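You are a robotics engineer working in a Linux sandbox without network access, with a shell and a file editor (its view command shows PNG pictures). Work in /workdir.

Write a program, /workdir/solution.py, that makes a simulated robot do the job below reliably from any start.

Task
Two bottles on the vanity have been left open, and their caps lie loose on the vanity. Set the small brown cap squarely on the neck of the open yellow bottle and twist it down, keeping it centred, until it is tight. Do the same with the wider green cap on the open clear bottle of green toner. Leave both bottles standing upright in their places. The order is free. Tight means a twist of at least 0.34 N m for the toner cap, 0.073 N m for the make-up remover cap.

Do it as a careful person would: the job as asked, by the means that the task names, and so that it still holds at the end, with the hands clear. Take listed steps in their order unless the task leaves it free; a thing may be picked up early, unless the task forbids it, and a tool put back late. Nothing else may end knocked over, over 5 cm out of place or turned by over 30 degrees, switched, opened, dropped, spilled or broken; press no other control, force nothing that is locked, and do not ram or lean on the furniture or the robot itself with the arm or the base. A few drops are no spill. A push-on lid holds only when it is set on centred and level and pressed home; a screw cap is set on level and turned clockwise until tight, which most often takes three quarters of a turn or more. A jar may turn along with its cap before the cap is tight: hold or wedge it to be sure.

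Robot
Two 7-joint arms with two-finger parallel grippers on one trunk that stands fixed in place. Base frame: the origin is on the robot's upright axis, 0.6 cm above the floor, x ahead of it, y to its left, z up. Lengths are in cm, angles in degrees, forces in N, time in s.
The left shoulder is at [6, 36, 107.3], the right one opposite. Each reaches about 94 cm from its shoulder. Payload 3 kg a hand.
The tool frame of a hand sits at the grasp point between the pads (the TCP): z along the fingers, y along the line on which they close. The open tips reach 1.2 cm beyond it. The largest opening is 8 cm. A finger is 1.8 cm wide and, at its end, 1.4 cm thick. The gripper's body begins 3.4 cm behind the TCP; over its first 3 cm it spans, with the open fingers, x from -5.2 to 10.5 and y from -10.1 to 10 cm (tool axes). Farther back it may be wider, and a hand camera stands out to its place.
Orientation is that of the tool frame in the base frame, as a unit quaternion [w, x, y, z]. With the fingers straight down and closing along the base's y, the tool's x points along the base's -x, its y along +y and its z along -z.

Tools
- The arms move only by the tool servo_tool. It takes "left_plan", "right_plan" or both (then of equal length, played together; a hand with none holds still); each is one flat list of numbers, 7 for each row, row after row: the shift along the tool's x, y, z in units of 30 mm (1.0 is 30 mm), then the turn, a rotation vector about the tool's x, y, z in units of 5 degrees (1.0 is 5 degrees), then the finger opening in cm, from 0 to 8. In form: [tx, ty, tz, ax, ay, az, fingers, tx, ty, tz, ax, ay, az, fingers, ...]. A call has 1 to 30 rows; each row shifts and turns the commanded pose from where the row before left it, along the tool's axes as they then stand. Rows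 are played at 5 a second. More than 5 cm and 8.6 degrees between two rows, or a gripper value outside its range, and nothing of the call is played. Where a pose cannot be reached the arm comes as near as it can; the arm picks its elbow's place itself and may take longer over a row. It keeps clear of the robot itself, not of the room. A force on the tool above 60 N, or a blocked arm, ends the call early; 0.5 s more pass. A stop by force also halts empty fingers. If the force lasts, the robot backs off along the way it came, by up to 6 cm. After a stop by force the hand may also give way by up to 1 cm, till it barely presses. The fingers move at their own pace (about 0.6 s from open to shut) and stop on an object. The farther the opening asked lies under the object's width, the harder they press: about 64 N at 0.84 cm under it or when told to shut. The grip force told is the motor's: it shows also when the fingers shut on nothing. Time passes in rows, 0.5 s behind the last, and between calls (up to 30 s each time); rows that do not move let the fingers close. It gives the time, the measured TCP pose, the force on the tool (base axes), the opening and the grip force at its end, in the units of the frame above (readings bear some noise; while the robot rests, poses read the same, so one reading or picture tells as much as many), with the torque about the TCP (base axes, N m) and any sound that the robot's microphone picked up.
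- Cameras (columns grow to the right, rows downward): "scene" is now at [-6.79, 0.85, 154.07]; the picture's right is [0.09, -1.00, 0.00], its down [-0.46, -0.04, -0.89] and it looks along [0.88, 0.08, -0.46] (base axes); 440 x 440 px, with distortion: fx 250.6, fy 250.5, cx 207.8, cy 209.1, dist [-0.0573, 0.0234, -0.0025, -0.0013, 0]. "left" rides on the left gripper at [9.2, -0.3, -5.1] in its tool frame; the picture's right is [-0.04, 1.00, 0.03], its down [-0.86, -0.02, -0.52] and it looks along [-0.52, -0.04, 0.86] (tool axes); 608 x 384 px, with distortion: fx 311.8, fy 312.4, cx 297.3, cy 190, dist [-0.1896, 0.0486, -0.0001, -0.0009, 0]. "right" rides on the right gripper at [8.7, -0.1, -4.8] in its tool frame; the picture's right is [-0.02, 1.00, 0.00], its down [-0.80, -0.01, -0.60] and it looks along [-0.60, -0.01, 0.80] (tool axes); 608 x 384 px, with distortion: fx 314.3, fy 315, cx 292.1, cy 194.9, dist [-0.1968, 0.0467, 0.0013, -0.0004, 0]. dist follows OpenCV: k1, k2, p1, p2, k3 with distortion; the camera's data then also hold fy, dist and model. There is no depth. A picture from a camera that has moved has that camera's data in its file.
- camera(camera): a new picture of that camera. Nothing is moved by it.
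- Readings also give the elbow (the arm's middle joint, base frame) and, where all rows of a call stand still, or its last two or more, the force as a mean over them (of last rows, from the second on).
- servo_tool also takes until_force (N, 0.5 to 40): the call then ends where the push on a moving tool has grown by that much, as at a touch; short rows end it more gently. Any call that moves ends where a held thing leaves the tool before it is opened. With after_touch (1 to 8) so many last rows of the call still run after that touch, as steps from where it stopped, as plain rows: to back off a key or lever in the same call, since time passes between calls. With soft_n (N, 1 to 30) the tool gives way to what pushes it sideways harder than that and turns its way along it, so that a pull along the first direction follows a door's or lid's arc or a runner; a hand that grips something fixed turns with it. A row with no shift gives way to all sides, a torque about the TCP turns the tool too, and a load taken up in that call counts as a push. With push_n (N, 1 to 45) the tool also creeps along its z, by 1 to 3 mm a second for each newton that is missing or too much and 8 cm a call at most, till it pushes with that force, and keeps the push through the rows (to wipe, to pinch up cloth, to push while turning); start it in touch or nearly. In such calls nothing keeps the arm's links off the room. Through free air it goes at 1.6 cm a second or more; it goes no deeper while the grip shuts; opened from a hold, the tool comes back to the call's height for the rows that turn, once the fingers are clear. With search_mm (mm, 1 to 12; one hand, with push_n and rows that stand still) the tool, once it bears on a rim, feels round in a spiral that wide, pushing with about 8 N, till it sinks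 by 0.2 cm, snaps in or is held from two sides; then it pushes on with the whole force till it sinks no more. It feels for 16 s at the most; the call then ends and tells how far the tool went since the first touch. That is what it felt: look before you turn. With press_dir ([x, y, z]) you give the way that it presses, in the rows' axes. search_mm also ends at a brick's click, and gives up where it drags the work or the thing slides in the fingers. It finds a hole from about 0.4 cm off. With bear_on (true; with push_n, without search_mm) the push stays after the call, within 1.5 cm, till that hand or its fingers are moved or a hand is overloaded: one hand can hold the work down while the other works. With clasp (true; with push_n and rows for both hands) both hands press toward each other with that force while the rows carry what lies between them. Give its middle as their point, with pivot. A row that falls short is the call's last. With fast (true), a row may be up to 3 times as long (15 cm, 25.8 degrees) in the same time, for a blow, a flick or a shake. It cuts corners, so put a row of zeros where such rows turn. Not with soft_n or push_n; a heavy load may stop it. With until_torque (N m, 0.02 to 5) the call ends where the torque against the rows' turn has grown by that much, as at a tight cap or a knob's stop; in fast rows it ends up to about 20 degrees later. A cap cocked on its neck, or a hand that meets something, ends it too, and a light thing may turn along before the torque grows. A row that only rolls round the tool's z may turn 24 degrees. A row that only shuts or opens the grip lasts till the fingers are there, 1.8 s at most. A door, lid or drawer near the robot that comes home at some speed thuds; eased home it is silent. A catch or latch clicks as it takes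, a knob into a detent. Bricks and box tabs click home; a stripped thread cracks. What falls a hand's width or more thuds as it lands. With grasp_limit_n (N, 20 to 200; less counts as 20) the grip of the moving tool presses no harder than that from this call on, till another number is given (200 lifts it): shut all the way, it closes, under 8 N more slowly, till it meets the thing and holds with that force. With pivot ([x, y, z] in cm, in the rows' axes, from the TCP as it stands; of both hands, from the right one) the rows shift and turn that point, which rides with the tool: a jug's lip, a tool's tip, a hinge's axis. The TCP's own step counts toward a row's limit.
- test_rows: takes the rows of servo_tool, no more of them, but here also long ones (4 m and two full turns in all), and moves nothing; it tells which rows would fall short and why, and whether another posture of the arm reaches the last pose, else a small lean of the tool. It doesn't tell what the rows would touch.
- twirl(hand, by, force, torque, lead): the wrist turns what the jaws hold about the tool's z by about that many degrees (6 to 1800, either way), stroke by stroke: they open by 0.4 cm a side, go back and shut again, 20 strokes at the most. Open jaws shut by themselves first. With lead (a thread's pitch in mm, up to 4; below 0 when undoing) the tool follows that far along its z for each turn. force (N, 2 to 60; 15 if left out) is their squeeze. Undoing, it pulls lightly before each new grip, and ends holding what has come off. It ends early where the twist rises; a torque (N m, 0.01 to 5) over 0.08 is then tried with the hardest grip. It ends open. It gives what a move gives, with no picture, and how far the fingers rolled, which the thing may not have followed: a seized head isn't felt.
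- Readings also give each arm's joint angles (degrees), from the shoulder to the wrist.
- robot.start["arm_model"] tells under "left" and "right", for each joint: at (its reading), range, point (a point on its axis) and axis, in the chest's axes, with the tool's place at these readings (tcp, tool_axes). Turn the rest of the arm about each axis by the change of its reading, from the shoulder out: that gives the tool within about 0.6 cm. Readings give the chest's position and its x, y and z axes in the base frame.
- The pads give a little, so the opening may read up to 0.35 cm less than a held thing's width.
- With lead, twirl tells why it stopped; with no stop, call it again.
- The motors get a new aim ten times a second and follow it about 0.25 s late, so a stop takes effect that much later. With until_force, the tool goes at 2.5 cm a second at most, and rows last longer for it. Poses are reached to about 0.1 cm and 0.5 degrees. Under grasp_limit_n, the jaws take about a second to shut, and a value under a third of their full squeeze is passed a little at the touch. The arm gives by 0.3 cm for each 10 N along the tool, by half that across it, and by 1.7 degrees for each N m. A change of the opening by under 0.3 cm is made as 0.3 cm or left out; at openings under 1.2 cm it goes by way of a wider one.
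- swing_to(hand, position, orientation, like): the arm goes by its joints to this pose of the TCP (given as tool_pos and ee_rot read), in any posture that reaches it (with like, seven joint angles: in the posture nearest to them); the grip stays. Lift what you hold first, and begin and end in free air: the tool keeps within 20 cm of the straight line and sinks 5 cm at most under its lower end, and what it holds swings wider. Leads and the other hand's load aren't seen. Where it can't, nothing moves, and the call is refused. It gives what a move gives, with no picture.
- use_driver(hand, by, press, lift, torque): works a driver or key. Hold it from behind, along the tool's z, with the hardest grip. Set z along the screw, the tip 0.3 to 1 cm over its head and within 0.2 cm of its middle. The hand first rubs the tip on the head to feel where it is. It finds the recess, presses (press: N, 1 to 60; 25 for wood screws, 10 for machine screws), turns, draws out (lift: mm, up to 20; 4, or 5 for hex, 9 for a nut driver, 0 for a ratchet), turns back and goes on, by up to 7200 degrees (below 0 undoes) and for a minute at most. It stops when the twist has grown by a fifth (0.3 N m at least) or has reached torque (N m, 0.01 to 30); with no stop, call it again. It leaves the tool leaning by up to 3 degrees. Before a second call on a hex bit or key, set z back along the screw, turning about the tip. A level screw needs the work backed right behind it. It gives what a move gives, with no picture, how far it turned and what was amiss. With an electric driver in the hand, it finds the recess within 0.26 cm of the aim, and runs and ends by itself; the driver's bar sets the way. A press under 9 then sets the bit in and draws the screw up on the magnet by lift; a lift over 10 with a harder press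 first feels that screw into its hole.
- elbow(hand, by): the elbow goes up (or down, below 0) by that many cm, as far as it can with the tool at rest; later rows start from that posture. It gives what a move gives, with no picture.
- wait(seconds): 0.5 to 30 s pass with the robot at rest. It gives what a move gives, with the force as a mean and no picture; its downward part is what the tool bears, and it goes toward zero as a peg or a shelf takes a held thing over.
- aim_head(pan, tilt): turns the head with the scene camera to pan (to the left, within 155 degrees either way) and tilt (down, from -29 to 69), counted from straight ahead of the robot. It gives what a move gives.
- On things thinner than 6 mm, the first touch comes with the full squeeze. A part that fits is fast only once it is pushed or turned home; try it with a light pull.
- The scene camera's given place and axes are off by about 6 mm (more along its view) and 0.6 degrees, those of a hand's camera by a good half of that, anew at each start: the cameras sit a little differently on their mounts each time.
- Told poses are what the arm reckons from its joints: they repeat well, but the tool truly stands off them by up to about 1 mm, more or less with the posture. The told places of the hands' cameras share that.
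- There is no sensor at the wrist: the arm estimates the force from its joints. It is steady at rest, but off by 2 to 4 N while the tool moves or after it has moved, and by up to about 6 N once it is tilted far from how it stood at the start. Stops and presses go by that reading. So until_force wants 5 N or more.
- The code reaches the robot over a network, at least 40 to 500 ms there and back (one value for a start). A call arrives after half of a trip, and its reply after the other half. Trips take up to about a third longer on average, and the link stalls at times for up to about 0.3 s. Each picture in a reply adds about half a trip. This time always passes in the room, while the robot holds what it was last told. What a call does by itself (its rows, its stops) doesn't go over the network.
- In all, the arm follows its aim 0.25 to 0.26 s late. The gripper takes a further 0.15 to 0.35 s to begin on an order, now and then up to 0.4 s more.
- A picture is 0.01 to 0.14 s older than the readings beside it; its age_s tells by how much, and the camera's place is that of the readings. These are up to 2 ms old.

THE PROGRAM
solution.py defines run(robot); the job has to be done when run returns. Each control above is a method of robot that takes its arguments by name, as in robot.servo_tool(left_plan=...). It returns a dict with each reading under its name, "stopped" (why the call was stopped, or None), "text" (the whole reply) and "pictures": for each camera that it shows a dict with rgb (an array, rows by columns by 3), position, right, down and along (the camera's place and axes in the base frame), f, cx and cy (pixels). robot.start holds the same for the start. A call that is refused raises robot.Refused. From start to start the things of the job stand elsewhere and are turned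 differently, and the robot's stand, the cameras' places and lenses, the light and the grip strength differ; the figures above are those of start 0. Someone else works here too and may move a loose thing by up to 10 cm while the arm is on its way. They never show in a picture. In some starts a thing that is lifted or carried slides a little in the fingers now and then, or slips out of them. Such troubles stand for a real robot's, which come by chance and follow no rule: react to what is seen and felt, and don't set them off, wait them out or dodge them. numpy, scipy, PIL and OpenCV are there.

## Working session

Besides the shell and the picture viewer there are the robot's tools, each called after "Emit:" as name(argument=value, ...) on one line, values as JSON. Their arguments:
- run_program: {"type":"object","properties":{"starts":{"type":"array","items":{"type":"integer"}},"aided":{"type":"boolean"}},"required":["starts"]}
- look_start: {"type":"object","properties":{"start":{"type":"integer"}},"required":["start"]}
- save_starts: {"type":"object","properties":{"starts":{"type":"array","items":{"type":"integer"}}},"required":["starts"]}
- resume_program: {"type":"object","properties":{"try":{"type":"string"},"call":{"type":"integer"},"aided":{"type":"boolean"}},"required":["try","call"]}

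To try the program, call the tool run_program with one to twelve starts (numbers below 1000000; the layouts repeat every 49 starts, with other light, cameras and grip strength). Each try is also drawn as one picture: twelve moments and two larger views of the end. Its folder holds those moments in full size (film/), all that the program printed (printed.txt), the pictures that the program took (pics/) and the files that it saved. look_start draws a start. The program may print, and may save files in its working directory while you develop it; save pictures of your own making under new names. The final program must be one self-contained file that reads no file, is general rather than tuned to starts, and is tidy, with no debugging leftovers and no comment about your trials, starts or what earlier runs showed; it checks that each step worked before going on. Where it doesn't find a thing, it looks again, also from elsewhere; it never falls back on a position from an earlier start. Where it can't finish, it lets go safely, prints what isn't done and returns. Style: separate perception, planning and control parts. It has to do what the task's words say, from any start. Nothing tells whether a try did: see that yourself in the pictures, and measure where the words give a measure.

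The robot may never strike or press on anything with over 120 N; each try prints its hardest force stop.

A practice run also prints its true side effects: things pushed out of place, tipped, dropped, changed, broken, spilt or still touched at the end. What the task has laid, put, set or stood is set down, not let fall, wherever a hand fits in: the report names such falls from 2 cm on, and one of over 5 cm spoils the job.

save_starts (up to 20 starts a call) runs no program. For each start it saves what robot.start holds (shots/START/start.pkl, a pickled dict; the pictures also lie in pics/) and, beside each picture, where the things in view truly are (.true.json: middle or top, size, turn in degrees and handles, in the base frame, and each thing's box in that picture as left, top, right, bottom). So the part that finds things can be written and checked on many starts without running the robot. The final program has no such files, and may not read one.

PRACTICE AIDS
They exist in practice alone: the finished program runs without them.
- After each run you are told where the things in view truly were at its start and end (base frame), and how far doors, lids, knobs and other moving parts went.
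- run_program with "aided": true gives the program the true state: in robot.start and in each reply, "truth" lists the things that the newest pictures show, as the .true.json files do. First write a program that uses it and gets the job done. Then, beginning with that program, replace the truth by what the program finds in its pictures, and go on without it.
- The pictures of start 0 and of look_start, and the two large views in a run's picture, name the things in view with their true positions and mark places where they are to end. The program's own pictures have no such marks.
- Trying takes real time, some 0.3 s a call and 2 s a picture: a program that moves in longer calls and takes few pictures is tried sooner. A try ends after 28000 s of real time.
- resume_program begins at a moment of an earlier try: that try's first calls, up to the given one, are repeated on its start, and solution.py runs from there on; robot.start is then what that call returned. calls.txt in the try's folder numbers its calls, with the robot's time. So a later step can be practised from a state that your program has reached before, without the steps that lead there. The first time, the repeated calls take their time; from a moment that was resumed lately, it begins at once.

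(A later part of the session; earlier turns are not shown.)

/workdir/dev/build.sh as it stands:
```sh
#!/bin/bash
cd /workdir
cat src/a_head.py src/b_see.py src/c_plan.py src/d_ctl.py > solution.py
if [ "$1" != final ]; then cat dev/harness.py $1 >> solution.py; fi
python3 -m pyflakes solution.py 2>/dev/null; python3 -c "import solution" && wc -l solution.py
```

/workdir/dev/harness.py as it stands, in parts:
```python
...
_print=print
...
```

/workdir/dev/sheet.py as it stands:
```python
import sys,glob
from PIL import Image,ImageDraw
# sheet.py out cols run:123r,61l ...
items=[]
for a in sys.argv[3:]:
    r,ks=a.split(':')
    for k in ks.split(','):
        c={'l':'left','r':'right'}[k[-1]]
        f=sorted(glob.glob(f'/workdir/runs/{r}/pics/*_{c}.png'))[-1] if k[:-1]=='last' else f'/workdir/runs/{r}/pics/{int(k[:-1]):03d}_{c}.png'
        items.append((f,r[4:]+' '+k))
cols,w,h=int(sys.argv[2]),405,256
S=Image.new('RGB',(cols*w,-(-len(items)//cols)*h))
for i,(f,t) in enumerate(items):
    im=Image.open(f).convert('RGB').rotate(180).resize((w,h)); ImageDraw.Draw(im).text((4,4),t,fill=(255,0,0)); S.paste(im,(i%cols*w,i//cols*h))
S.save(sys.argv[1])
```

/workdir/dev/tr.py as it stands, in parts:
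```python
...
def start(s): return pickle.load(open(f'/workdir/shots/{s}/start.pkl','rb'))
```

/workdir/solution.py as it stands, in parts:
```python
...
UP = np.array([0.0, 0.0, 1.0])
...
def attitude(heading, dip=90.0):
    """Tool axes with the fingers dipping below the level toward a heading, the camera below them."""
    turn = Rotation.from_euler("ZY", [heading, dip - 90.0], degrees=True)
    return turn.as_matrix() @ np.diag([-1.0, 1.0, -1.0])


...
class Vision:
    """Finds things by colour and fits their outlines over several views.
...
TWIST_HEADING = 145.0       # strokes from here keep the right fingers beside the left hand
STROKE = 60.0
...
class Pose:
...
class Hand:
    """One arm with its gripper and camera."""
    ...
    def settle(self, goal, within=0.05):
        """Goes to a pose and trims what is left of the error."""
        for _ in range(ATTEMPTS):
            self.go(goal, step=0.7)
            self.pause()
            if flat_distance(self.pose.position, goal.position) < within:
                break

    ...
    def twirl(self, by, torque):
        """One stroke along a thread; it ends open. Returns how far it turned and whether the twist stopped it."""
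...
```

```bash
cd /workdir; cat src/a_head.py src/d_ctl.py
```

```text
"""Screws the loose caps onto the toner bottle and the make-up remover bottle.

The bottles stand too far back to be capped from above, so the left hand brings each one to
the bare strip of counter before the mat and holds it there, while the right hand sets the cap
on and twists it tight. The left hand then returns the bottle to its place.

Lengths are in cm, angles in degrees, forces in N; all poses are in the robot's base frame.
"""
from dataclasses import dataclass, field, replace
from itertools import product

import cv2
import numpy as np
from scipy.ndimage import binary_opening, map_coordinates
from scipy.spatial.transform import Rotation

UP = np.array([0.0, 0.0, 1.0])
MAT_HALF_WIDTH = 14.0
MAT_THICKNESS = 0.25


class Trouble(Exception):
    """A step did not work."""


class DeadEnd(Trouble):
    """A step did not work, and trying it again would not help."""


# ======================================================================================
# Geometry and the things of the job
# ======================================================================================

def unit(v):
    return v / np.maximum(np.linalg.norm(v, axis=-1, keepdims=True), 1e-9)


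def ramp(x, low, high):
    return np.clip((x - low) / (high - low), 0.0, 1.0)


def direction(heading):
    return np.array([np.cos(np.radians(heading)), np.sin(np.radians(heading)), 0.0])


def at_height(point, z):
    return np.array([point[0], point[1], z])


def flat_distance(a, b):
    return np.linalg.norm((a - b)[..., :2], axis=-1)


def attitude(heading, dip=90.0):
    """Tool axes with the fingers dipping below the level toward a heading, the camera below them."""
    turn = Rotation.from_euler("ZY", [heading, dip - 90.0], degrees=True)
    return turn.as_matrix() @ np.diag([-1.0, 1.0, -1.0])


def grid(low, high, step):
    """Points that fill a box, indexed along its three sides."""
    ticks = [np.linspace(a, b, int(round((b - a) / step)) + 1) for a, b in zip(low, high)]
    return np.stack(np.meshgrid(*ticks, indexing="ij"), axis=-1)


@dataclass(frozen=True)
class Part:
    """A convex, evenly coloured body of revolution, given as (height, radius) pairs."""
    colour: str
    profile: tuple
    blur: float = 1.0       # how uncertain its outline is, against that of an opaque part
    speck: float = 0.0      # narrower patches of its colour are something else, like the mat's dots


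@dataclass(frozen=True)
class Shape:
    name: str
    radius: float
    height: float
    parts: tuple            # the most conspicuous part comes first, an open bottle's mouth last
    telltale: int           # the part whose outline identifies the shape ...
    proof: float            # ... and the share of that outline that has to be seen


YELLOW_BODY = Part("yellow", ((0.0, 2.03), (0.3, 2.17), (10.0, 2.17), (10.8, 2.14), (12.1, 1.9), (13.5, 1.18)))
YELLOW_NECK = Part("yellow", ((13.6, 0.82), (14.45, 0.82), (15.15, 0.66)))
YELLOW_MOUTH = Part("grey", ((15.2, 0.61),))
TONER_LIQUID = Part("green", ((0.25, 1.93), (5.7, 1.93)), blur=5.0)
TONER_RING = Part("green line", ((13.63, 1.95), (13.87, 1.98)))
TONER_RING_AND_CAP = Part("green line", ((13.63, 1.95), (17.0, 1.99), (17.2, 1.8)))
GREEN_SHELL = Part("green", ((0.0, 1.99), (2.8, 1.99), (3.0, 1.8)))
BROWN_SHELL = Part("brown", ((0.0, 1.23), (2.28, 1.23), (2.4, 1.12)), speck=0.7)

GREEN_CAP = Shape("green cap", 2.0, 3.0, (GREEN_SHELL,), 0, 0.72)
BROWN_CAP = Shape("brown cap", 1.25, 2.4, (BROWN_SHELL,), 0, 0.62)
REMOVER = Shape("yellow bottle", 2.2, 15.2, (YELLOW_BODY, YELLOW_NECK, YELLOW_MOUTH), 0, 0.5)
TONER = Shape("toner bottle", 2.15, 16.8, (TONER_LIQUID, TONER_RING), 1, 0.4)
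CAPPED_REMOVER = replace(REMOVER, height=16.4, parts=(YELLOW_BODY,))
CAPPED_TONER = replace(TONER, height=17.3, parts=(TONER_LIQUID, TONER_RING_AND_CAP))
SHAPES = (GREEN_CAP, REMOVER, TONER, BROWN_CAP)


@dataclass(frozen=True)
class Task:
    bottle: Shape
    cap: Shape
    capped: Shape
    waist: float            # height at which the bottle is gripped, just under its shoulder
    seat: float             # how far the cap sinks over the mouth before the thread bears it
    torque: float           # N m; well over what counts as tight, since the reading is coarse


TASKS = (Task(TONER, GREEN_CAP, CAPPED_TONER, waist=11.4, seat=2.3, torque=0.55),
         Task(REMOVER, BROWN_CAP, CAPPED_REMOVER, waist=10.0, seat=1.0, torque=0.25))


@dataclass(frozen=True)
class Thing:
    """A shape in the room: the middle of its underside, and the level part of its axis."""
    shape: Shape
    foot: np.ndarray
    lean: np.ndarray = field(default_factory=lambda: np.zeros(2))

    @property
    def axes(self):
        return Rotation.from_rotvec([-self.lean[1], self.lean[0], 0.0]).as_matrix()

    @property
    def tilt(self):
        return np.degrees(np.linalg.norm(self.lean))

    def point(self, height):
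        return self.foot + self.axes[:, 2] * height


@dataclass(frozen=True)
class Bench:
    """The vanity's frame: from the middle of the mat's front edge inward, to the left and up."""
    origin: np.ndarray
    yaw: float

    @property
    def axes(self):
        return np.array([direction(self.yaw), direction(self.yaw + 90), UP])

    def to_base(self, points):
        return self.origin + np.asarray(points, float) @ self.axes

    def from_base(self, points):
        return (points - self.origin) @ self.axes.T

    def surface(self, points):
        """The points of the counter or the mat that lie under the given ones."""
        local = self.from_base(points)
        local[..., 2] = MAT_THICKNESS * ((local[..., 0] > 0) & (abs(local[..., 1]) < MAT_HALF_WIDTH))
        return self.to_base(local)

    def levelled(self, things):
        """The same frame at the height that things standing on it show."""
        rises = [thing.foot[2] - self.surface(thing.foot)[2] for thing in things]
        return replace(self, origin=self.origin + np.median(rises or [0.0]) * UP)


def as_balls(points, radius):
    """Obstacles are kept as balls: rows of centre and radius."""
    return np.column_stack([points, np.full(len(points), radius)])


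def thing_balls(things):
    balls = [np.zeros((0, 4))]
    for thing in things:
        r = thing.shape.radius
        heights = np.linspace(0.4 * r, thing.shape.height - 0.6 * r, 12)
        balls.append(as_balls(thing.point(heights[:, None]), r))
    return np.concatenate(balls)


# ======================================================================================
# Control
# ======================================================================================

ATTEMPTS = 4
CAP_SQUEEZE = 25
BOTTLE_SQUEEZE = 50


class Hand:
    """One arm with its gripper and camera."""

    def __init__(self, robot, side, vision):
        self.robot, self.side, self.vision = robot, side, vision
        self.reading = robot.start
        self.opening = 8.0

    @property
    def pose(self):
        w, x, y, z = self.reading[f"{self.side}_ee_rot"]
        return Pose(np.array(self.reading[f"{self.side}_tool_pos"]), Rotation.from_quat([x, y, z, w]).as_matrix())

    @property
    def gap(self):
        return self.reading[f"{self.side}_finger_gap"]

    def holds(self, shape):
        return self.opening == 0 and -0.45 < self.gap - 2 * shape.radius < 0.25

    def pause(self):
        self.reading = self.robot.wait(seconds=0.5)

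    def look(self):
        self.pause()
        return self.vision.view(self.side, self.robot.camera(camera=self.side)["pictures"][self.side])

    def play(self, rows, **options):
        """Plays rows of shift and turn, in the tool's axes. Returns why it stopped early, or None."""
        plan = np.column_stack([np.array(rows) / [3, 3, 3, 5, 5, 5], np.full(len(rows), self.opening)])
        for chunk in np.array_split(plan, -(-len(plan) // 30)):
            self.reading = self.robot.servo_tool(**{f"{self.side}_plan": chunk.ravel().tolist()}, **options)
            if self.reading["stopped"]:
                break
        return self.reading["stopped"]

    def move(self, goal, step=2.5, **options):
        """Goes straight toward a pose, step cm a row. Returns why it stopped early, or None."""
        now = self.pose
        shift, turn = goal.position - now.position, now.turn_to(goal)
        count = int(max(np.linalg.norm(shift) / step, np.linalg.norm(turn) / 7.0)) + 1
        rows = [np.append(shift @ now.toward(goal, i / count).axes, turn) / count for i in range(count)]
        return self.play(rows, **options)

    def go(self, goal, step=2.5, within=1.5):
        """A move that has to arrive."""
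        stopped = self.move(goal, step)
        if stopped or np.linalg.norm(self.pose.position - goal.position) > within:
            raise Trouble(f"the {self.side} hand did not arrive ({stopped or 'out of reach'})")

    def settle(self, goal, within=0.05):
        """Goes to a pose and trims what is left of the error."""
        for _ in range(ATTEMPTS):
            self.go(goal, step=0.7)
            self.pause()
            if flat_distance(self.pose.position, goal.position) < within:
                break

    def rise(self, z):
        if self.pose.position[2] < z - 0.5:
            self.go(self.pose.at_height(z), step=1.5, within=4.0)

    def travel(self, goal, z, within=5.0):
        """Goes up to the height z, across and down to the goal."""
        self.rise(z)
        self.go(goal.at_height(max(z, goal.position[2])), within=within)
        if goal.position[2] < z:
            self.go(goal, step=1.5)

    def swing(self, goal, like):
        x, y, z, w = Rotation.from_matrix(goal.axes).as_quat().tolist()
        self.reading = self.robot.swing_to(hand=self.side, position=goal.position.tolist(),
                                           orientation=[w, x, y, z], like=like)

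    def touch_down(self, expected):
        """Lowers what the hand holds till it bears on something, about expected cm further down.

        A touch that comes early is tried again, since the force reading wanders in motion.
        """
        floor = self.pose.shifted(-expected * UP)
        for _ in range(ATTEMPTS):
            before = self.pose.position[2]
            stopped = self.move(floor.shifted(-1.0 * UP), step=0.14, until_force=6)
            height = self.pose.position[2]
            if not stopped or height < floor.position[2] + 0.4 or before - height < 0.2:
                break

    def press(self, force, **options):
        return self.play(np.zeros((5, 6)), push_n=force, **options)

    def open(self, opening):
        self.opening = opening
        self.play(np.zeros((1, 6)))

    def close(self, force):
        self.opening = 0
        self.play(np.zeros((1, 6)), grasp_limit_n=force)

    def come_free(self):
        """Draws the open hand up off a fixed thing. If that hangs on a pad, the pad is worked off it."""
        grip, opening = self.pose, self.opening
        for _ in range(ATTEMPTS):
            if not self.move(grip.shifted(3.0 * UP), step=0.4, until_force=10):
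                break
            for slide in (0.0, 1.2, -1.2, 0.0):
                self.go(grip.shifted(slide * grip.axes[:, 0]), step=0.3)
            self.close(CAP_SQUEEZE)
            self.open(opening)

    def twirl(self, by, torque):
        """One stroke along a thread; it ends open. Returns how far it turned and whether the twist stopped it."""
        self.reading = self.robot.twirl(hand=self.side, by=by, force=20, torque=torque, lead=10 * PITCH)
        self.opening = self.gap
        stopped = self.reading["stopped"]
        if stopped and "twist" not in stopped:
            raise Trouble(f"the twisting was cut short ({stopped})")
        return abs(self.reading["fingers rolled"]), bool(stopped)


class Job:
    """The sequence of the work. Only one hand moves at a time."""

    def __init__(self, robot):
        self.setbacks = (Trouble, robot.Refused)
        self.vision = Vision()
        self.left, self.right = Hand(robot, "left", self.vision), Hand(robot, "right", self.vision)
        lens = (robot.start["pictures"]["left"]["position"] - self.left.pose.position) @ self.left.pose.axes
        self.world = World(camera_reach=lens[0] + 2.2)
        self.homes = {}             # by name: where each bottle was first taken from
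        self.tight = set()          # names of the bottles whose caps are tight
        self.swerve = 0.0           # by which the left hand's heading avoids other things
        self.cap_origin = None      # where the cap in the right hand stood, and the hand's pose there

    # ---- the whole job

    def run(self):
        if self.attempt(self.survey):
            tasks = [task for task in TASKS if task.bottle.name in self.world.things]
            tasks.sort(key=lambda task: self.world.bench.from_base(self.locate(task.bottle).foot)[0])
            for task in tasks:
                self.attempt(self.close_bottle, task, times=ATTEMPTS + 1)
                self.attempt(self.put_cap_down, task)
                if task is not tasks[-1]:
                    self.attempt(self.park, task, times=2)
            for task in reversed(tasks):
                self.attempt(self.return_home, task, times=2)
            self.attempt(self.clear_hands, times=2)
        self.report()

    def attempt(self, step, *arguments, times=1):
        for _ in range(times):
            try:
                step(*arguments)
                return True
            except self.setbacks as setback:
                print(f"{step.__name__.replace('_', ' ')}: {setback}")
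                if isinstance(setback, DeadEnd):
                    break
        return False

    def report(self):
        undone = []
        for task in TASKS:
            name = task.bottle.name
            bottle = self.world.things.get(name)
            if name not in self.tight:
                undone.append(f"the {task.cap.name} is not tight on the {name}")
            if not bottle:
                undone.append(f"the {name} is not seen standing")
            elif name in self.homes and flat_distance(bottle.foot, self.homes[name]) > 1.5:
                undone.append(f"the {name} is not back in its place")
        print("Not done: " + "; ".join(undone) if undone else "Both caps are tight and both bottles are back.")

    # ---- looking

    def look_from(self, place, heading, dip):
        self.right.travel(self.world.pose(place, heading, dip), self.world.height(OVER_BOTTLES), within=10.0)
        return self.right.look()

    def survey(self):
        """Finds the counter's height, the mat, the bottles and the caps."""
        self.left.go(Pose(np.array([45.0, 35.0, 122.0]), attitude(0)))
        self.left.swing(LEFT_REST, LEFT_POSTURE)
        views = []
        for position, heading, dip in FIRST_LOOKS:
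            self.right.go(Pose(np.array(position, float), attitude(heading, dip)), within=10.0)
            views.append(self.right.look())
            self.world.bench = self.vision.find_bench(views) if len(views) >= 3 else None
            if self.world.bench:
                break
        else:
            raise DeadEnd("the vanity with its mat was not found")
        views += [self.look_from(*look) for look in SURVEY_LOOKS]
        found = [self.vision.find(shape, views, self.world.counter_grid(), witnesses=3) for shape in SHAPES]
        for thing in self.vision.calibrate([thing for thing in found if thing], views):
            self.world.note(thing)
        levelled = self.world.bench.levelled(self.world.others())
        self.world.bench = self.vision.find_mat(views, levelled.origin) or levelled
        for shape in SHAPES:
            self.attempt(self.locate, shape)
        self.world.clutter = self.vision.find_clutter(views, self.world.bench, self.world.others())

    def locate(self, shape):
        """A thing as last seen. A lost one is looked for all round, in the end with the left hand away."""
        if shape.name in self.world.things:
            return self.world.things[shape.name]
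        for _ in range(2):
            views = []
            for look in SEARCH_LOOKS:
                views.append(self.look_from(*look))
                thing = len(views) > 1 and self.vision.find(shape, views[-4:], self.world.counter_grid(), witnesses=2)
                if thing:
                    return self.world.note(thing)
            self.clear_hands()
        raise DeadEnd(f"the {shape.name} was not found")

    def find_anew(self, shape):
        self.world.forget(shape)
        self.clear_hands()
        self.locate(shape)

    # ---- the left hand and the bottles

    def bottle_grip(self, task, foot):
        return self.world.bottle_grip(task, foot, self.swerve)

    def sees_bottle(self, task):
        """Measures the bottle before the left hand. It counts as lost if it isn't standing there."""
        bottle = self.locate(task.bottle)
        seen = self.vision.measure(bottle, [self.left.look(), self.right.look()], (0.3, 0.3, 0.1))
        if seen:
            self.world.note(seen)
        else:
            self.left.go(self.left.pose.backed_off(3.0), step=1.0)
            self.find_anew(bottle.shape)
        return bool(seen)

    def take_bottle(self, task):
        """Grips a bottle where it stands, unless it is held already."""
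        for _ in range(ATTEMPTS + 1):
            foot = self.locate(task.bottle).foot
            if self.left.holds(task.bottle) and flat_distance(self.left.pose.position, foot) < 1.5:
                self.homes.setdefault(task.bottle.name, foot)
                return
            self.release_bottle()
            if not self.faces_bottle(task) or not self.sees_bottle(task):
                continue
            self.left.go(self.bottle_grip(task, self.locate(task.bottle).foot).backed_off(4.0), step=1.0)
            if not self.sees_bottle(task):
                continue
            grip = self.bottle_grip(task, self.locate(task.bottle).foot)
            if self.left.move(grip, step=0.5, until_force=9):
                self.left.go(grip.backed_off(STAND_OFF), step=1.0)
                continue
            self.left.settle(grip, within=0.1)
            self.left.close(BOTTLE_SQUEEZE)
        raise Trouble(f"the {task.bottle.name} could not be gripped")

    def faces_bottle(self, task):
        """Brings the left hand before the bottle. It counts as lost if the hand comes down on something."""
        bottle = self.locate(task.bottle)
        self.rest_right_hand()
        self.swerve = self.world.swerve(task, bottle.foot, self.world.others(task.bottle))
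        if self.swerve is None:
            raise DeadEnd(f"there is no room to grip the {task.bottle.name}")
        self.left.opening = BOTTLE_OPENING
        stand = self.bottle_grip(task, bottle.foot).backed_off(STAND_OFF).shifted(0.3 * UP)
        if flat_distance(self.left.pose.position, stand.position) > 3:
            high = self.world.height(LEFT_OVER_BOTTLES)
            self.left.travel(stand.at_height(high), high)
            if self.left.move(stand, step=1.0, until_force=15):
                self.find_anew(bottle.shape)
                return False
        return True

    def release_bottle(self):
        if self.left.opening == 0:
            self.rest_right_hand()
            self.left.open(BOTTLE_OPENING)
            self.left.go(self.left.pose.backed_off(STAND_OFF).shifted(0.3 * UP), step=0.8)

    def bring(self, task, goal):
        """Stands a bottle at the goal, taking a fresh grip whenever it has slid in the fingers."""
        for _ in range(3 * ATTEMPTS):
            if flat_distance(self.locate(task.bottle).foot, goal) < 1.0:
                return
            self.rest_right_hand()
            self.take_bottle(task)
            try:
                self.carry(task, goal)
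            finally:
                self.set_down(task)
            self.sees_bottle(task)
        raise DeadEnd(f"the {task.bottle.name} could not be brought to its spot")

    def carry(self, task, goal):
        """Carries the held bottle toward the goal, for as long as it sits firmly and meets nothing."""
        gap = self.left.gap
        for foot in self.world.route(self.locate(task.bottle), goal):
            if self.left.move(self.bottle_grip(task, foot), step=0.5, until_force=7) or self.left.gap < gap - 0.12:
                self.left.move(self.left.pose.shifted(self.world.off_edge(self.left.pose.position)), step=0.5)
                return

    def set_down(self, task):
        foot = self.world.bench.surface(self.left.pose.position)
        self.left.touch_down(self.left.pose.position[2] - foot[2] - task.waist)
        self.world.note(Thing(self.locate(task.bottle).shape, foot))
        self.release_bottle()

    def park(self, task):
        self.bring(task, self.world.parking_spot(task))

    def return_home(self, task):
        if task.bottle.name in self.homes:
            self.bring(task, self.homes[task.bottle.name])

    def clear_hands(self):
        self.rest_right_hand()
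        self.release_bottle()
        self.left.travel(LEFT_REST, self.world.height(LEFT_OVER_BOTTLES))

    # ---- the right hand and the caps

    def close_bottle(self, task):
        if task.bottle.name in self.tight:
            return
        self.put_cap_down(task)
        self.locate(task.cap)
        self.locate(task.bottle)
        spot = self.world.work_spot(task)
        for cap in self.world.loose_caps():
            if self.world.hinders(cap, task, spot):
                self.shift_cap(cap, task, spot)
        self.bring(task, spot)
        self.take_bottle(task)
        mouth = self.measure_mouth(task)
        self.pick_cap(task.cap)
        self.seat_cap(task, mouth)
        self.tighten(task, mouth)

    def measure_mouth(self, task):
        """The middle of the held bottle's mouth, from three sides. The fingers hide much of the rest."""
        by_mouth = replace(task.bottle, telltale=len(task.bottle.parts) - 1)
        bottle, views = Thing(by_mouth, self.locate(task.bottle).foot), []
        mouth = self.vision.top(bottle)
        self.right.opening = cap_opening(task.cap)
        self.right.travel(Pose(mouth + 7.0 * UP, attitude(25)), self.world.height(OVER_BOTTLES))
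        views.append(self.right.look())
        for heading, above in ((85, 5.5), (TWIST_HEADING, 4.5)):
            self.right.go(Pose(mouth + above * UP, attitude(heading)))
            views.append(self.right.look())
        bottle = self.vision.measure(bottle, views, (0.3, 0.3, 0.15), lean=1.0)
        if not bottle or bottle.tilt > 3:
            self.release_bottle()
            raise Trouble(f"the {task.bottle.name} is not seen upright in the left hand")
        return self.vision.top(bottle)

    def cap_grip(self, cap, dips):
        return self.world.cap_grip(cap, self.world.obstacles(cap.shape, self.left.pose), dips)

    def pick_cap(self, shape, dips=(90,)):
        """Comes down on a cap, measuring it on the way, and grips it."""
        cap = self.locate(shape)
        grip = self.cap_grip(cap, dips)
        if not grip:
            raise Trouble(f"there is no clear way to the {shape.name}")
        self.right.opening = cap_opening(shape)
        self.right.travel(grip.shifted(16 * UP), self.world.height(OVER_BOTTLES))
        self.world.forget(shape)
        for above in (7.0, 2.5):
            seen = self.vision.measure(cap, [self.right.look()], (0.2, 0.2, 0.05), learn=False)
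            if not seen:
                raise Trouble(f"the {shape.name} is no longer where it was seen")
            cap, grip = seen, grip.shifted(seen.foot - cap.foot)
            self.right.go(grip.shifted(above * UP), step=1.5)
        if self.right.move(grip, step=0.4, until_force=8) and self.right.pose.position[2] > grip.position[2] + 0.3:
            raise Trouble(f"the fingers met something beside the {shape.name}")
        self.right.settle(grip)
        self.right.close(CAP_SQUEEZE)
        self.cap_origin = cap, grip
        if not self.right.holds(shape):
            raise Trouble(f"the {shape.name} is not between the fingers")

    def shift_cap(self, cap, task, spot):
        """Stands a cap where it leaves room for the bottle at the spot and can be fetched from above."""
        dips = (90, 75)
        if not self.cap_grip(cap, dips):
            self.return_home(task)
            self.clear_hands()
        balls = self.world.obstacles(cap.shape, self.left.pose)
        placed, release = self.world.cap_place(cap, task, spot, balls)
        self.pick_cap(cap.shape, dips)
        lift = self.world.hop(cap.shape, self.right.pose, release, balls)
        self.right.go(self.right.pose.shifted(lift * UP), step=0.8)
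        self.right.go(release.shifted(lift * UP), step=1.0)
        self.lower_cap(placed, release)

    def lower_cap(self, cap, release):
        if self.right.pose.position[2] > release.position[2] + 3.0:
            self.right.go(release.shifted(2.8 * UP), step=1.5)
        self.right.touch_down(self.right.pose.position[2] - release.position[2])
        self.right.open(cap_opening(cap.shape))
        self.right.go(release.shifted(7.0 * UP), step=1.0)
        seen = self.vision.measure(cap, [self.right.look()], (0.3, 0.3, 0.05), learn=False)
        if not seen:
            raise Trouble(f"the {cap.shape.name} is not seen where it was put down")
        self.world.note(seen)

    def put_cap_down(self, task):
        """Empties the right hand after a setback."""
        self.right.pause()
        if self.right.holds(task.cap):
            cap, grip = self.cap_origin
            self.right.travel(grip.shifted(OVER_CAPS * UP), self.world.height(OVER_BOTTLES - 2))
            self.lower_cap(cap, grip)
        elif self.right.opening == 0:
            self.right.open(cap_opening(task.cap))

    def rim_offset(self, shape):
        """From the TCP to the middle of the held cap's rim, as the hand's camera sees it."""
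        view, pose = self.right.look(), self.right.pose
        if not self.right.holds(shape):
            raise Trouble(f"the {shape.name} has slipped out")
        cap = self.vision.held_cap(Thing(shape, pose.position - GRIP_HEIGHT * UP), view)
        if not cap:
            raise Trouble(f"the {shape.name} cannot be made out between the fingers")
        return pose.axes @ ((cap.foot - pose.position) @ pose.axes * [1, 0, 1])

    def seat_cap(self, task, mouth):
        """Brings the gripped cap over the neck, lowers it and checks that it has sunk onto the thread."""
        over = Pose(mouth, attitude(TWIST_HEADING))
        self.right.travel(over.shifted((GRIP_HEIGHT + 2.8) * UP), self.world.height(OVER_BOTTLES - 3.5))
        offset = self.rim_offset(task.cap)
        self.right.settle(over.shifted(0.5 * UP - offset))
        self.right.touch_down(0.5 + task.seat)
        self.right.press(6)
        if mouth[2] - (self.right.pose.position + offset)[2] < task.seat - 0.5:
            self.right.press(8, search_mm=4)
        rim = self.rim_offset(task.cap) + self.right.pose.position
        if mouth[2] - rim[2] < task.seat - 0.5 or flat_distance(rim, mouth) > 0.7:
            raise Trouble(f"the {task.cap.name} did not sink over the neck")
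        self.right.open(cap_opening(task.cap))

    def tug(self, task):
        """Tries with a light pull whether the cap has caught its thread."""
        grip = self.right.pose
        self.right.close(CAP_SQUEEZE)
        if not self.right.holds(task.cap):
            raise Trouble(f"the {task.cap.name} is not on the neck")
        self.right.move(grip.shifted(1.5 * UP), step=0.1, until_force=6)
        if self.right.pose.position[2] > grip.position[2] + 1.0:
            raise Trouble(f"the {task.cap.name} has not caught its thread")
        self.right.go(grip, step=0.2)
        self.world.note(replace(self.locate(task.bottle), shape=task.capped))

    def tighten(self, task, mouth):
        """Twists the seated cap stroke by stroke, each from over the neck's middle, till it is tight."""
        turned, caught, stopped = 0.0, False, False
        while not (caught and stopped):
            if turned > MOST_TURN:
                raise DeadEnd(f"the {task.cap.name} turns without getting tight")
            self.right.settle(twist_grip(task, mouth, turned), within=0.08)
            if not caught and (stopped or turned > CATCH_TURN):
                self.tug(task)
                caught = True
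            rolled, stopped = self.right.twirl(STROKE, task.torque)
            turned += rolled
        self.tight.add(task.bottle.name)
        print(f"The {task.cap.name} stopped against {task.torque} N m after {turned:.0f} degrees.")
        self.right.come_free()

    def rest_right_hand(self):
        rest = self.world.pose(*RIGHT_REST)
        if np.linalg.norm(self.right.pose.position - rest.position) > 1.0:
            self.right.travel(rest, self.world.height(OVER_BOTTLES))


def run(robot):
    Job(robot).run()
```

```bash
cd /workdir/dev; python3 sheet.py a.png 4 029_start238:lastl 029_start301:lastl 029_start417:lastl 029_start523:lastl 029_start649:lastl 029_start764:lastl 029_start879:lastl 029_start982:lastl 029_start1107:lastl 029_start1213:lastl 029_start1340:lastl 029_start1441:lastl; ls ../runs/029_start649; cat ../runs/029_start649/printed.txt; grep -n twirl ../runs/029_start649/calls.txt | cut -c1-260
```

```text
calls.txt
film
film.png
pics
printed.txt
solution.py
close bottle: the green cap turns without getting tight
The brown cap stopped against 0.25 N m after 271 degrees.
Not done: the green cap is not tight on the toner bottle
125:125 173.8 s twirl
128:128 185.1 s twirl
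131:131 196.1 s twirl
137:137 210.0 s twirl
140:140 222.1 s twirl
147:147 238.1 s twirl
150:150 251.1 s twirl
153:153 264.4 s twirl
156:156 277.5 s twirl
159:159 291.3 s twirl
162:162 313.4 s twirl
167:167 328.1 s twirl
170:170 350.7 s twirl
173:173 363.6 s twirl
176:176 376.4 s twirl
179:179 398.9 s twirl
319:319 616.4 s twirl
322:322 627.0 s twirl
327:327 639.5 s twirl
333:333 653.1 s twirl
336:336 672.4 s twirl
```

View /workdir/dev/a.png

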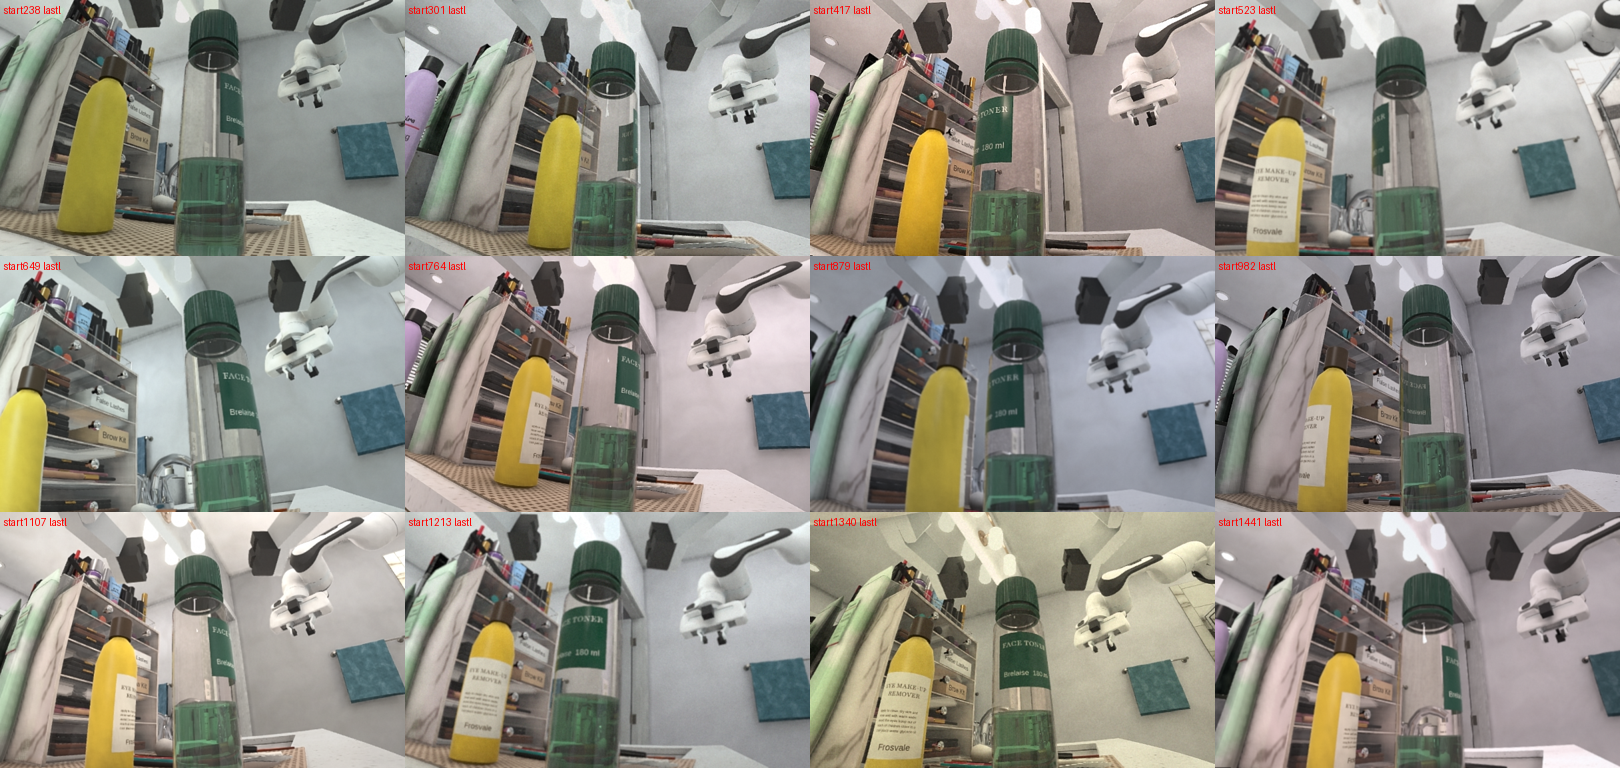

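```bash
cd /workdir; cat dev/x_c.py; echo ------; cat dev/harness.py; echo ------; sed -n 118,186p runs/029_start649/calls.txt; grep -n "def twist_grip" -A14 src/c_plan.py; grep -n "STROKE\|CATCH_TURN\|MOST_TURN\|PITCH\|TWIST_HEADING\|GRIP_HEIGHT" src/c_plan.py
```

```text
# ---------------- experiment: the same lift with the hardest grip
def run(robot):
    v=Vision(); R=Hand(robot,'right',v); R.opening=R.gap
    _print('before',R.pose.position,R.gap)
    R.close(25); _print('closed',R.gap,R.reading['right_finger_force'])
    s=R.move(R.pose.shifted(20*UP),step=1.5); _print(R.pose.position,R.gap,s)
    R.robot.wait(seconds=2)
------


# ---------------- development harness
import pickle as _pk, sys as _sys, time as _time, traceback as _tb
np.set_printoptions(suppress=True, precision=2, linewidth=200)
_TN={'toner bottle':'toner bottle','yellow bottle':'make-up remover bottle','green cap':'toner cap','brown cap':'make-up remover cap'}
_T={}; _LOG=[]; _OUT=[]
def _say(*a): _OUT.append(' '.join(str(x) for x in a))
def _where():
    n=[f.name for f in _tb.extract_stack() if f.name in Job.__dict__ and f.name not in('run','attempt')]
    return '/'.join(n[-2:])
def _foot(name):
    t=_T.get(_TN[name])
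    return None if t is None else np.array([*t['centre'][:2],t['centre'][2]])
class _Proxy:
    def __init__(s,r): s._r=r; s.start=r.start; s.Refused=r.Refused; s.n=0
    def __getattr__(s,k):
        f=getattr(s._r,k)
        def call(**kw):
            r=f(**kw); s.n+=1
            _LOG.append((k,kw,{a:({c:{x:y for x,y in p.items() if x!='rgb'} for c,p in b.items()} if a=='pictures' else b) for a,b in r.items()}))
            if k=='camera':
                for t in r.get('truth') or []:
                    if t['name'] in _TN.values():
                        o=_T.get(t['name']); _T[t['name']]=t
                        if o is None or np.linalg.norm(np.subtract(o['centre'],t['centre']))>.15 or abs(o['tilt']-t['tilt'])>1 or abs(o['yaw']-t['yaw'])>3: _say('     TRUE',t['name'],t['centre'],t['yaw'],t['tilt'])
            elif k!='wait':
                h=kw.get('hand') or ('left' if 'left_plan' in kw else 'right')
                o={a:b for a,b in kw.items() if a in('until_force','push_n','search_mm','grasp_limit_n','by')}
                ex={a:b for a,b in r.items() if b and not a.startswith(('left','right','chest','head','stop')) and a not in('text','t','truth','pictures','stopped')}
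                _say(s.n,r['t'],_where(),h[0].upper(),np.array(r[h+'_tool_pos']),'F',np.array(r[h+'_wrist_force']),'g',r[h+'_finger_gap'],o or '',ex or '',('STOP '+r['stopped'].split(': ')[-1][:60]) if r['stopped'] else '')
            return r
        return call
def _spy():
    fit=Vision._fit
    def f(self,things,views,*a,**k):
        out,sup=fit(self,things,views,*a,**k); self._sup=sup; return out,sup
    Vision._fit=f
    def wrap(name):
        g=getattr(Vision,name)
        def w(self,*a,**k):
            r=g(self,*a,**k)
            for t in (r if isinstance(r,list) else [r]):
                if isinstance(t,Thing):
                    c=_foot(t.shape.name); hh=[x for x in SHAPES if x.name==t.shape.name][0].height
                    _say('     SEE',name,t.shape.name,t.foot,'tilt %.1f'%t.tilt,'err',None if c is None else t.point(hh/2)-c,'sup',self._sup[0] if name=='measure' else '')
                else: _say('     SEE',name,t,getattr(getattr(a[0],'shape',a[0]),'name',''),getattr(self,'_sup','') if t is None else '')
            return r
        setattr(Vision,name,w)
    for n in('find','measure','calibrate','find_bench'): wrap(n)
    rd=Vision.held_cap
    def held_cap(self,cap,view):
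        r=rd(self,cap,view); c=_foot(cap.shape.name); _say('     RIM',r and round((cap.foot-r.foot)[2],2),'true offset',None if c is None else c-cap.point(cap.shape.height/2),'seen',r and r.foot-cap.foot); return r
    Vision.held_cap=held_cap
_spy()
_print=print
def print(*a): _say('  PRINT',*a); _print(*a)
_run=run
def run(robot):
    import os; _say('FS',os.getcwd(),os.path.exists('/workdir/runs/014_start0/log.pkl')); fs=_OUT[-1]
    _T.clear(); _LOG.clear(); _OUT.clear()
    _LOG.append(('start',{},{a:({c:{x:y for x,y in p.items() if x!='rgb'} for c,p in b.items()} if a=='pictures' else b) for a,b in robot.start.items()}))
    _say(fs)
    try: _run(_Proxy(robot))
    finally:
        if not getattr(robot,'is_replay',False) is True:
            _pk.dump(_LOG,open('log.pkl','wb')); open('trace.txt','w').write('\n'.join(_OUT)+'\n')
------
118 160.5 s servo_tool
119 162.1 s servo_tool
120 163.1 s wait
121 163.2 s camera
122 164.6 s servo_tool
123 165.5 s servo_tool
124 166.6 s wait
125 173.8 s twirl
126 176.2 s servo_tool
127 177.2 s wait
128 185.1 s twirl
129 187.4 s servo_tool
130 188.5 s wait
131 196.1 s twirl
132 198.4 s servo_tool
133 199.4 s wait
134 201.4 s servo_tool
135 203.2 s servo_tool
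136 203.9 s servo_tool
137 210.0 s twirl
138 212.3 s servo_tool
139 213.4 s wait
140 222.1 s twirl
141 224.6 s servo_tool
142 225.6 s wait
143 226.4 s servo_tool
144 227.4 s wait
145 228.2 s servo_tool
146 229.2 s wait
147 238.1 s twirl
148 240.4 s servo_tool
149 241.5 s wait
150 251.1 s twirl
151 253.5 s servo_tool
152 254.5 s wait
153 264.4 s twirl
154 266.8 s servo_tool
155 267.8 s wait
156 277.5 s twirl
157 279.9 s servo_tool
158 280.9 s wait
159 291.3 s twirl
160 293.6 s servo_tool
161 294.7 s wait
162 313.4 s twirl
163 316.0 s servo_tool
164 317.0 s wait
165 317.8 s servo_tool
166 318.8 s wait
167 328.1 s twirl
168 330.5 s servo_tool
169 331.6 s wait
170 350.7 s twirl
171 353.2 s servo_tool
172 354.3 s wait
173 363.6 s twirl
174 366.0 s servo_tool
175 367.1 s wait
176 376.4 s twirl
177 378.8 s servo_tool
178 379.8 s wait
179 398.9 s twirl
180 399.9 s wait
181 401.7 s servo_tool
182 406.2 s servo_tool
183 407.2 s servo_tool
184 412.2 s servo_tool
185 417.1 s servo_tool
186 421.9 s servo_tool
64:def twist_grip(task, mouth, turned):
65-    """The grip on a cap that has been turned so far down its thread."""
66-    depth = task.seat + PITCH * min(turned, 270) / 360
67-    return Pose(mouth + (task.cap.height - 0.6 - depth) * UP, attitude(TWIST_HEADING))
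68-
69-
70-def hand_boxes(opening):
71-    """Low and high corners of boxes round the tips, fingers, body, camera and wrist, in tool axes."""
72-    tip, knuckle = opening / 2 + 1.4, opening / 2 + 3.0
73-    return np.array([[[-0.9, -tip, -1.2], [0.9, tip, 1.2]],
74-                     [[-1.2, -knuckle, -3.4], [1.2, knuckle, -1.2]],
75-                     [[-3.2, -10.1, -11.0], [3.2, 10.1, -3.4]],
76-                     [[-5.2, -2.3, -9.0], [12.0, 2.3, -3.4]],
77-                     [[-6.0, -6.0, -26.0], [6.0, 6.0, -11.0]]])
78-
16:GRIP_HEIGHT = 1.45          # of the TCP over a cap's rim, so that the tips just clear the counter
17:TWIST_HEADING = 145.0       # strokes from here keep the right fingers beside the left hand
18:STROKE = 60.0
19:PITCH = 0.4                 # by which a cap sinks in a full turn
20:CATCH_TURN = 150.0          # by then a cap should have caught its thread ...
21:MOST_TURN = 900.0           # ... and by then be tight
66:    depth = task.seat + PITCH * min(turned, 270) / 360
67:    return Pose(mouth + (task.cap.height - 0.6 - depth) * UP, attitude(TWIST_HEADING))
229:            grip = Pose(cap.foot + (GRIP_HEIGHT + step) * UP, attitude(heading, dip))
```

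View /workdir/runs/029_start649/film.png

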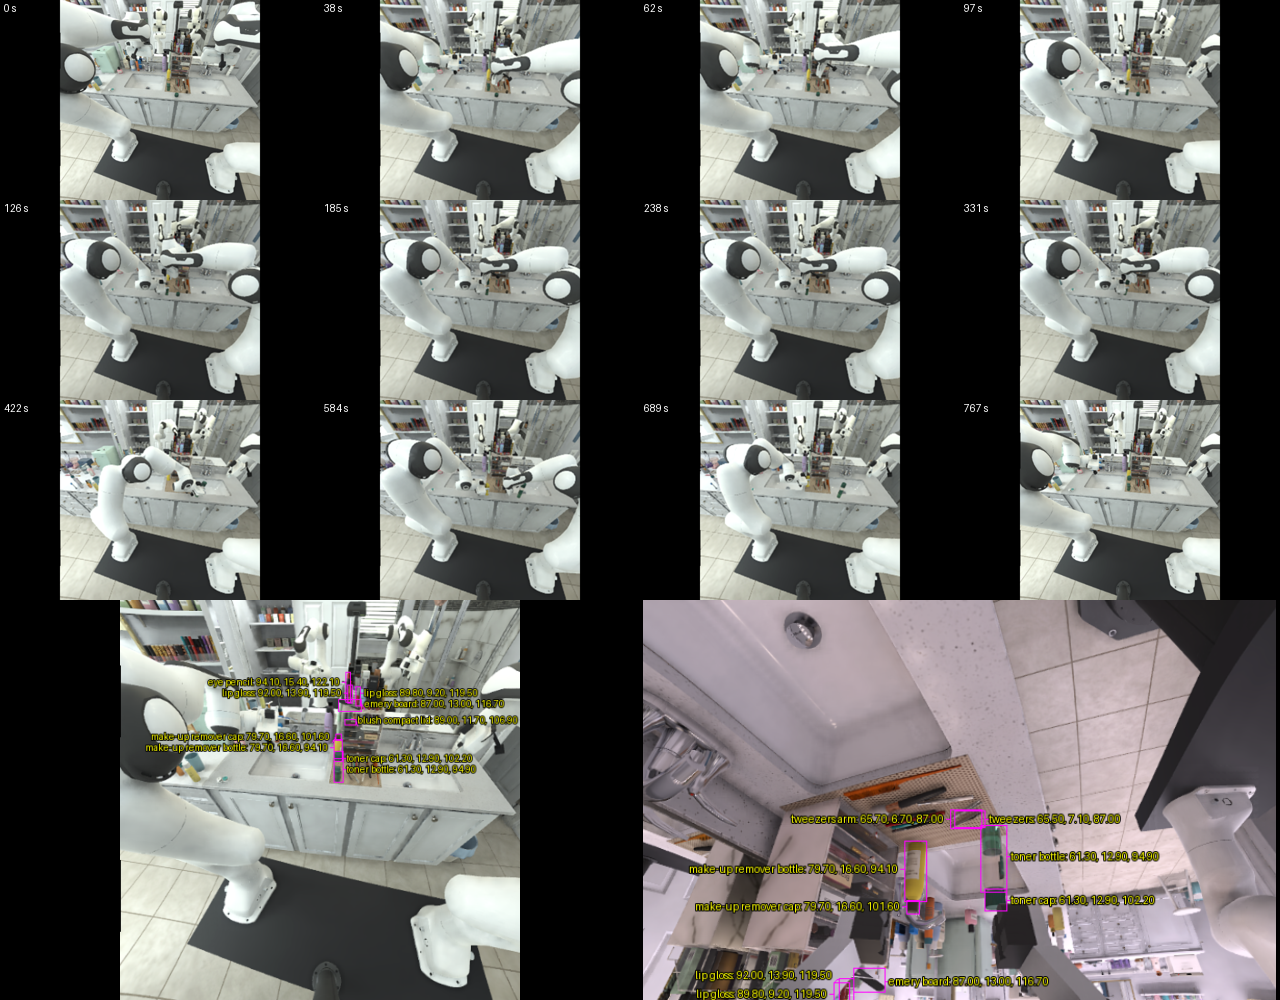

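```bash
cd /workdir; cp solution.py dev/final_v2.py; cat > dev/x_d.py <<'EOF'

# ---------------- experiment: the strokes after the tug, with their replies
def _truth(robot):
    r=robot.camera(camera='right')
    return {t['name']:(t['centre'],t['yaw'],t['tilt']) for t in r['truth'] if t['name'] in('toner cap','toner bottle')}
def run(robot):
    v=Vision(); R=Hand(robot,'right',v); R.opening=0
    grip=R.pose
    _print('start',grip.position,R.gap,robot.start['left_finger_gap'],robot.start['left_finger_force'],_truth(robot))
    for i in range(9):
        if i: R.settle(Pose(grip.position-min(i,1.5)*.066*UP,attitude(TWIST_HEADING)),within=.08)
        rolled,st=R.twirl(STROKE,.55)
        r=R.reading
        _print(i,r['t'],rolled,r['stopped'],{a:b for a,b in r.items() if b and not a.startswith(('left','right','chest','head','stop')) and a not in('text','t','truth','pictures')},r['left_finger_gap'],r['left_finger_force'],r['right_wrist_torque'])
        if i==3: _print(r['text'])
        _print('   ',_truth(robot))
        if st: break
EOF
dev/build.sh dev/x_d.py
```

```text
1353 solution.py
```

Emit:
resume_program(try="029_start649", call=136, aided=true)

```text
start 649: the program ran to its end; ended at 374 s after 35 calls; force stops 0; side effects: toner was pushed out of place; toner is still touched; picture: runs/030_start649/film.png
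truly, at the start (base frame, cm): make-up remover bottle middle [79.7, 16.7, 94.1], turned 18.0 degrees; toner bottle middle [61.2, 13.1, 94.9], turned -95.0 degrees; make-up remover cap middle [61.8, -6.4, 87.7], turned -83.0 degrees; emery board middle [87.0, 13.0, 116.7], turned 98.0 degrees; toner cap middle [54.8, 3.5, 87.8], turned -84.0 degrees; lip gloss middle [92.0, 13.9, 119.5], turned -83.0 degrees; blush compact lid middle [89.0, 11.7, 106.9], turned to -0.0 degrees (shut 0.0, open 125.0); lip gloss middle [89.8, 9.2, 119.5], turned -83.0 degrees; blush compact middle [89.0, 11.7, 106.1], turned -87.0 degrees; lipstick cap middle [90.3, -1.6, 119.4], turned -113.0 degrees; mascara middle [91.1, -3.6, 120.2], turned -83.0 degrees; blush compact lid middle [89.0, 11.6, 105.3], turned to -0.0 degrees (shut 0.0, open 125.0); eye pencil middle [94.1, 15.4, 122.1], turned -83.0 degrees; eye pencil middle [67.9, -0.6, 87.0], turned -1.0 degrees; lipstick middle [90.2, -1.6, 117.7], turned -113.0 degrees; mascara middle [91.4, 12.3, 110.2], turned 7.0 degrees
truly, at the end (base frame, cm): make-up remover bottle middle [79.7, 16.7, 94.1], turned 18.0 degrees; toner bottle middle [54.6, 14.1, 94.9], turned -103.0 degrees; toner cap middle [55.1, 13.1, 102.1], turned 49.0 degrees; tweezers middle [65.5, 7.1, 87.0], turned -149.0 degrees; tweezers arm middle [65.7, 6.7, 87.0], turned to -0.0 degrees (shut 0.0, open 5.0); tweezers middle [64.9, 3.7, 87.0], turned -147.0 degrees; tweezers arm middle [65.2, 3.3, 87.0], turned to -0.0 degrees (shut 0.0, open 5.0); eye pencil middle [67.9, -0.6, 87.0], turned -1.0 degrees; make-up remover cap middle [61.8, -6.4, 87.7], turned -83.0 degrees; lip brush middle [76.5, 7.3, 86.9], turned 11.0 degrees; eye pencil middle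 [76.2, 5.6, 87.0], turned -169.0 degrees; lip pencil middle [75.9, 4.4, 87.0], turned -171.0 degrees; eyeshadow brush middle [77.5, 3.0, 87.0], turned 5.0 degrees; powder brush middle [74.8, -2.6, 88.0], turned 13.0 degrees; woven vinyl mat middle [80.3, 5.4, 86.4], turned -83.0 degrees; tail comb middle [74.2, -7.0, 86.8], turned -174.0 degrees
truly, parts that move: blush compact lid turns from 0 (shut) to 125 (open) degrees: -0 at the start, -0 to -0 on the way, -0 at the end; blush compact lid turns from 0 (shut) to 125 (open) degrees: -0 at the start, -0 to -0 on the way, -0 at the end; tweezers arm turns from 0 (shut) to 5 (open) degrees: -0 at the start, -0 to -0 on the way, -0 at the end; tweezers arm turns from 0 (shut) to 5 (open) degrees: -0 at the start, -0 to -0 on the way, -0 at the end; tweezers arm turns from 0 (shut) to 5 (open) degrees: -0 at the start, -0 to -0 on the way, -0 at the end; blush compact lid turns from 0 (shut) to 125 (open) degrees: -0 at the start, -0 to -0 on the way, -0 at the end
s rolled': 60.0, 'strokes': 1} 4.24 49.7 [0.17, 0.02, 0.07]
    {'toner bottle': ([54.8, 13.6, 94.9], -95.0, 0), 'toner cap': ([54.9, 13.6, 102.1], 87.0, 0)}
1 222.6 60.0 None {'fingers rolled': 60.0, 'strokes': 1} 4.24 50.2 [-0.09, -0.19, 0.02]
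    {'toner bottle': ([54.8, 13.6, 94.9], -95.0, 0), 'toner cap': ([54.8, 13.6, 102.1], 57.0, 0)}
2 244.8 60.0 None {'fingers rolled': 60.0, 'strokes': 2} 4.24 49.4 [-0.03, 0.05, -0.01]
    {'toner bottle': ([54.8, 13.6, 94.9], -96.0, 0), 'toner cap': ([54.8, 13.6, 102.1], 56.0, 0)}
3 265.4 60.0 None {'fingers rolled': 60.0, 'strokes': 2} 4.24 49.9 [0.1, 0.03, 0.08]
t: 265.4
left_tool_pos: [54.91, 13.48, 98.11]
left_ee_rot: [0.543, 0.411, 0.646, -0.346]
left_wrist_force: [0.3, -0.8, -2.5]
left_mean force: [-0.24, -0.93, -2.61]
left_wrist_torque: [-0.08, -0.18, -0.03]
left_finger_gap: 4.24
left_finger_force: 49.9
left_joint angles: [-3.5, 5.2, 14.3, 144.0, 116.4, 62.6, -152.7]
left_elbow: [16.89, 34.6, 138.11]
right_tool_pos: [54.83, 13.66, 103.16]
right_ee_rot: [-0.001, -0.667, 0.745, 0.0]
right_wrist_force: [-0.4, -1.0, -0.5]
right_mean force: [-0.14, -0.94, -0.2]
right_wrist_torque: [0.1, 0.03, 0.08]
right_finger_gap: 5.98
right_finger_force: 0.0
right_joint angles: [28.2, 30.2, 22.2, 84.1, -11.8, 68.2, -31.6]
right_elbow: [24.4, -22.62, 130.77]
chest position: [0.0, 0.01, 107.29]
chest axes: [[1.0, 0.0, 0.0], [0.0, 1.0, 0.0], [0.0, 0.0, 1.0]]
head pan, tilt: [12.6, 48.0]
fingers rolled: 60.0
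strokes: 2
    {'toner bottle': ([54.8, 13.7, 94.9], -96.0, 1), 'toner cap': ([54.9, 13.5, 102.1], 55.0, 1)}
4 287.6 60.0 None {'fingers rolled': 60.0, 'strokes': 2} 4.22 49.3 [0.16, -0.17, -0.03]
    {'toner bottle': ([54.7, 13.8, 94.9], -97.0, 3), 'toner cap': ([54.9, 13.4, 102.1], 54.0, 3)}
5 309.7 60.0 None {'fingers rolled': 60.0, 'strokes': 2} 4.22 48.8 [0.04, 0.01, 0.01]
    {'toner bottle': ([54.6, 14.1, 94.9], -102.0, 8), 'toner cap': ([55.0, 13.1, 102.1], 49.0, 8)}
6 330.4 60.0 None {'fingers rolled': 60.0, 'strokes': 2} 4.22 48.9 [-0.05, -0.11, -0.06]
    {'toner bottle': ([54.6, 14.1, 94.9], -102.0, 9), 'toner cap': ([55.0, 13.1, 102.1], 49.0, 9)}
7 351.6 60.0 None {'fingers rolled': 60.0, 'strokes': 2} 4.21 48.6 [-0.16, -0.09, 0.02]
    {'toner bottle': ([54.6, 14.1, 94.9], -102.0, 9), 'toner cap': ([55.1, 13.1, 102.1], 49.0, 9)}
8 373.6 60.0 None {'fingers rolled': 60.0, 'strokes': 2} 4.21 47.9 [-0.1, 0.2, -0.01]
    {'toner bottle': ([54.6, 14.1, 94.9], -103.0, 9), 'toner cap': ([55.1, 13.1, 102.1], 49.0, 9)}
```

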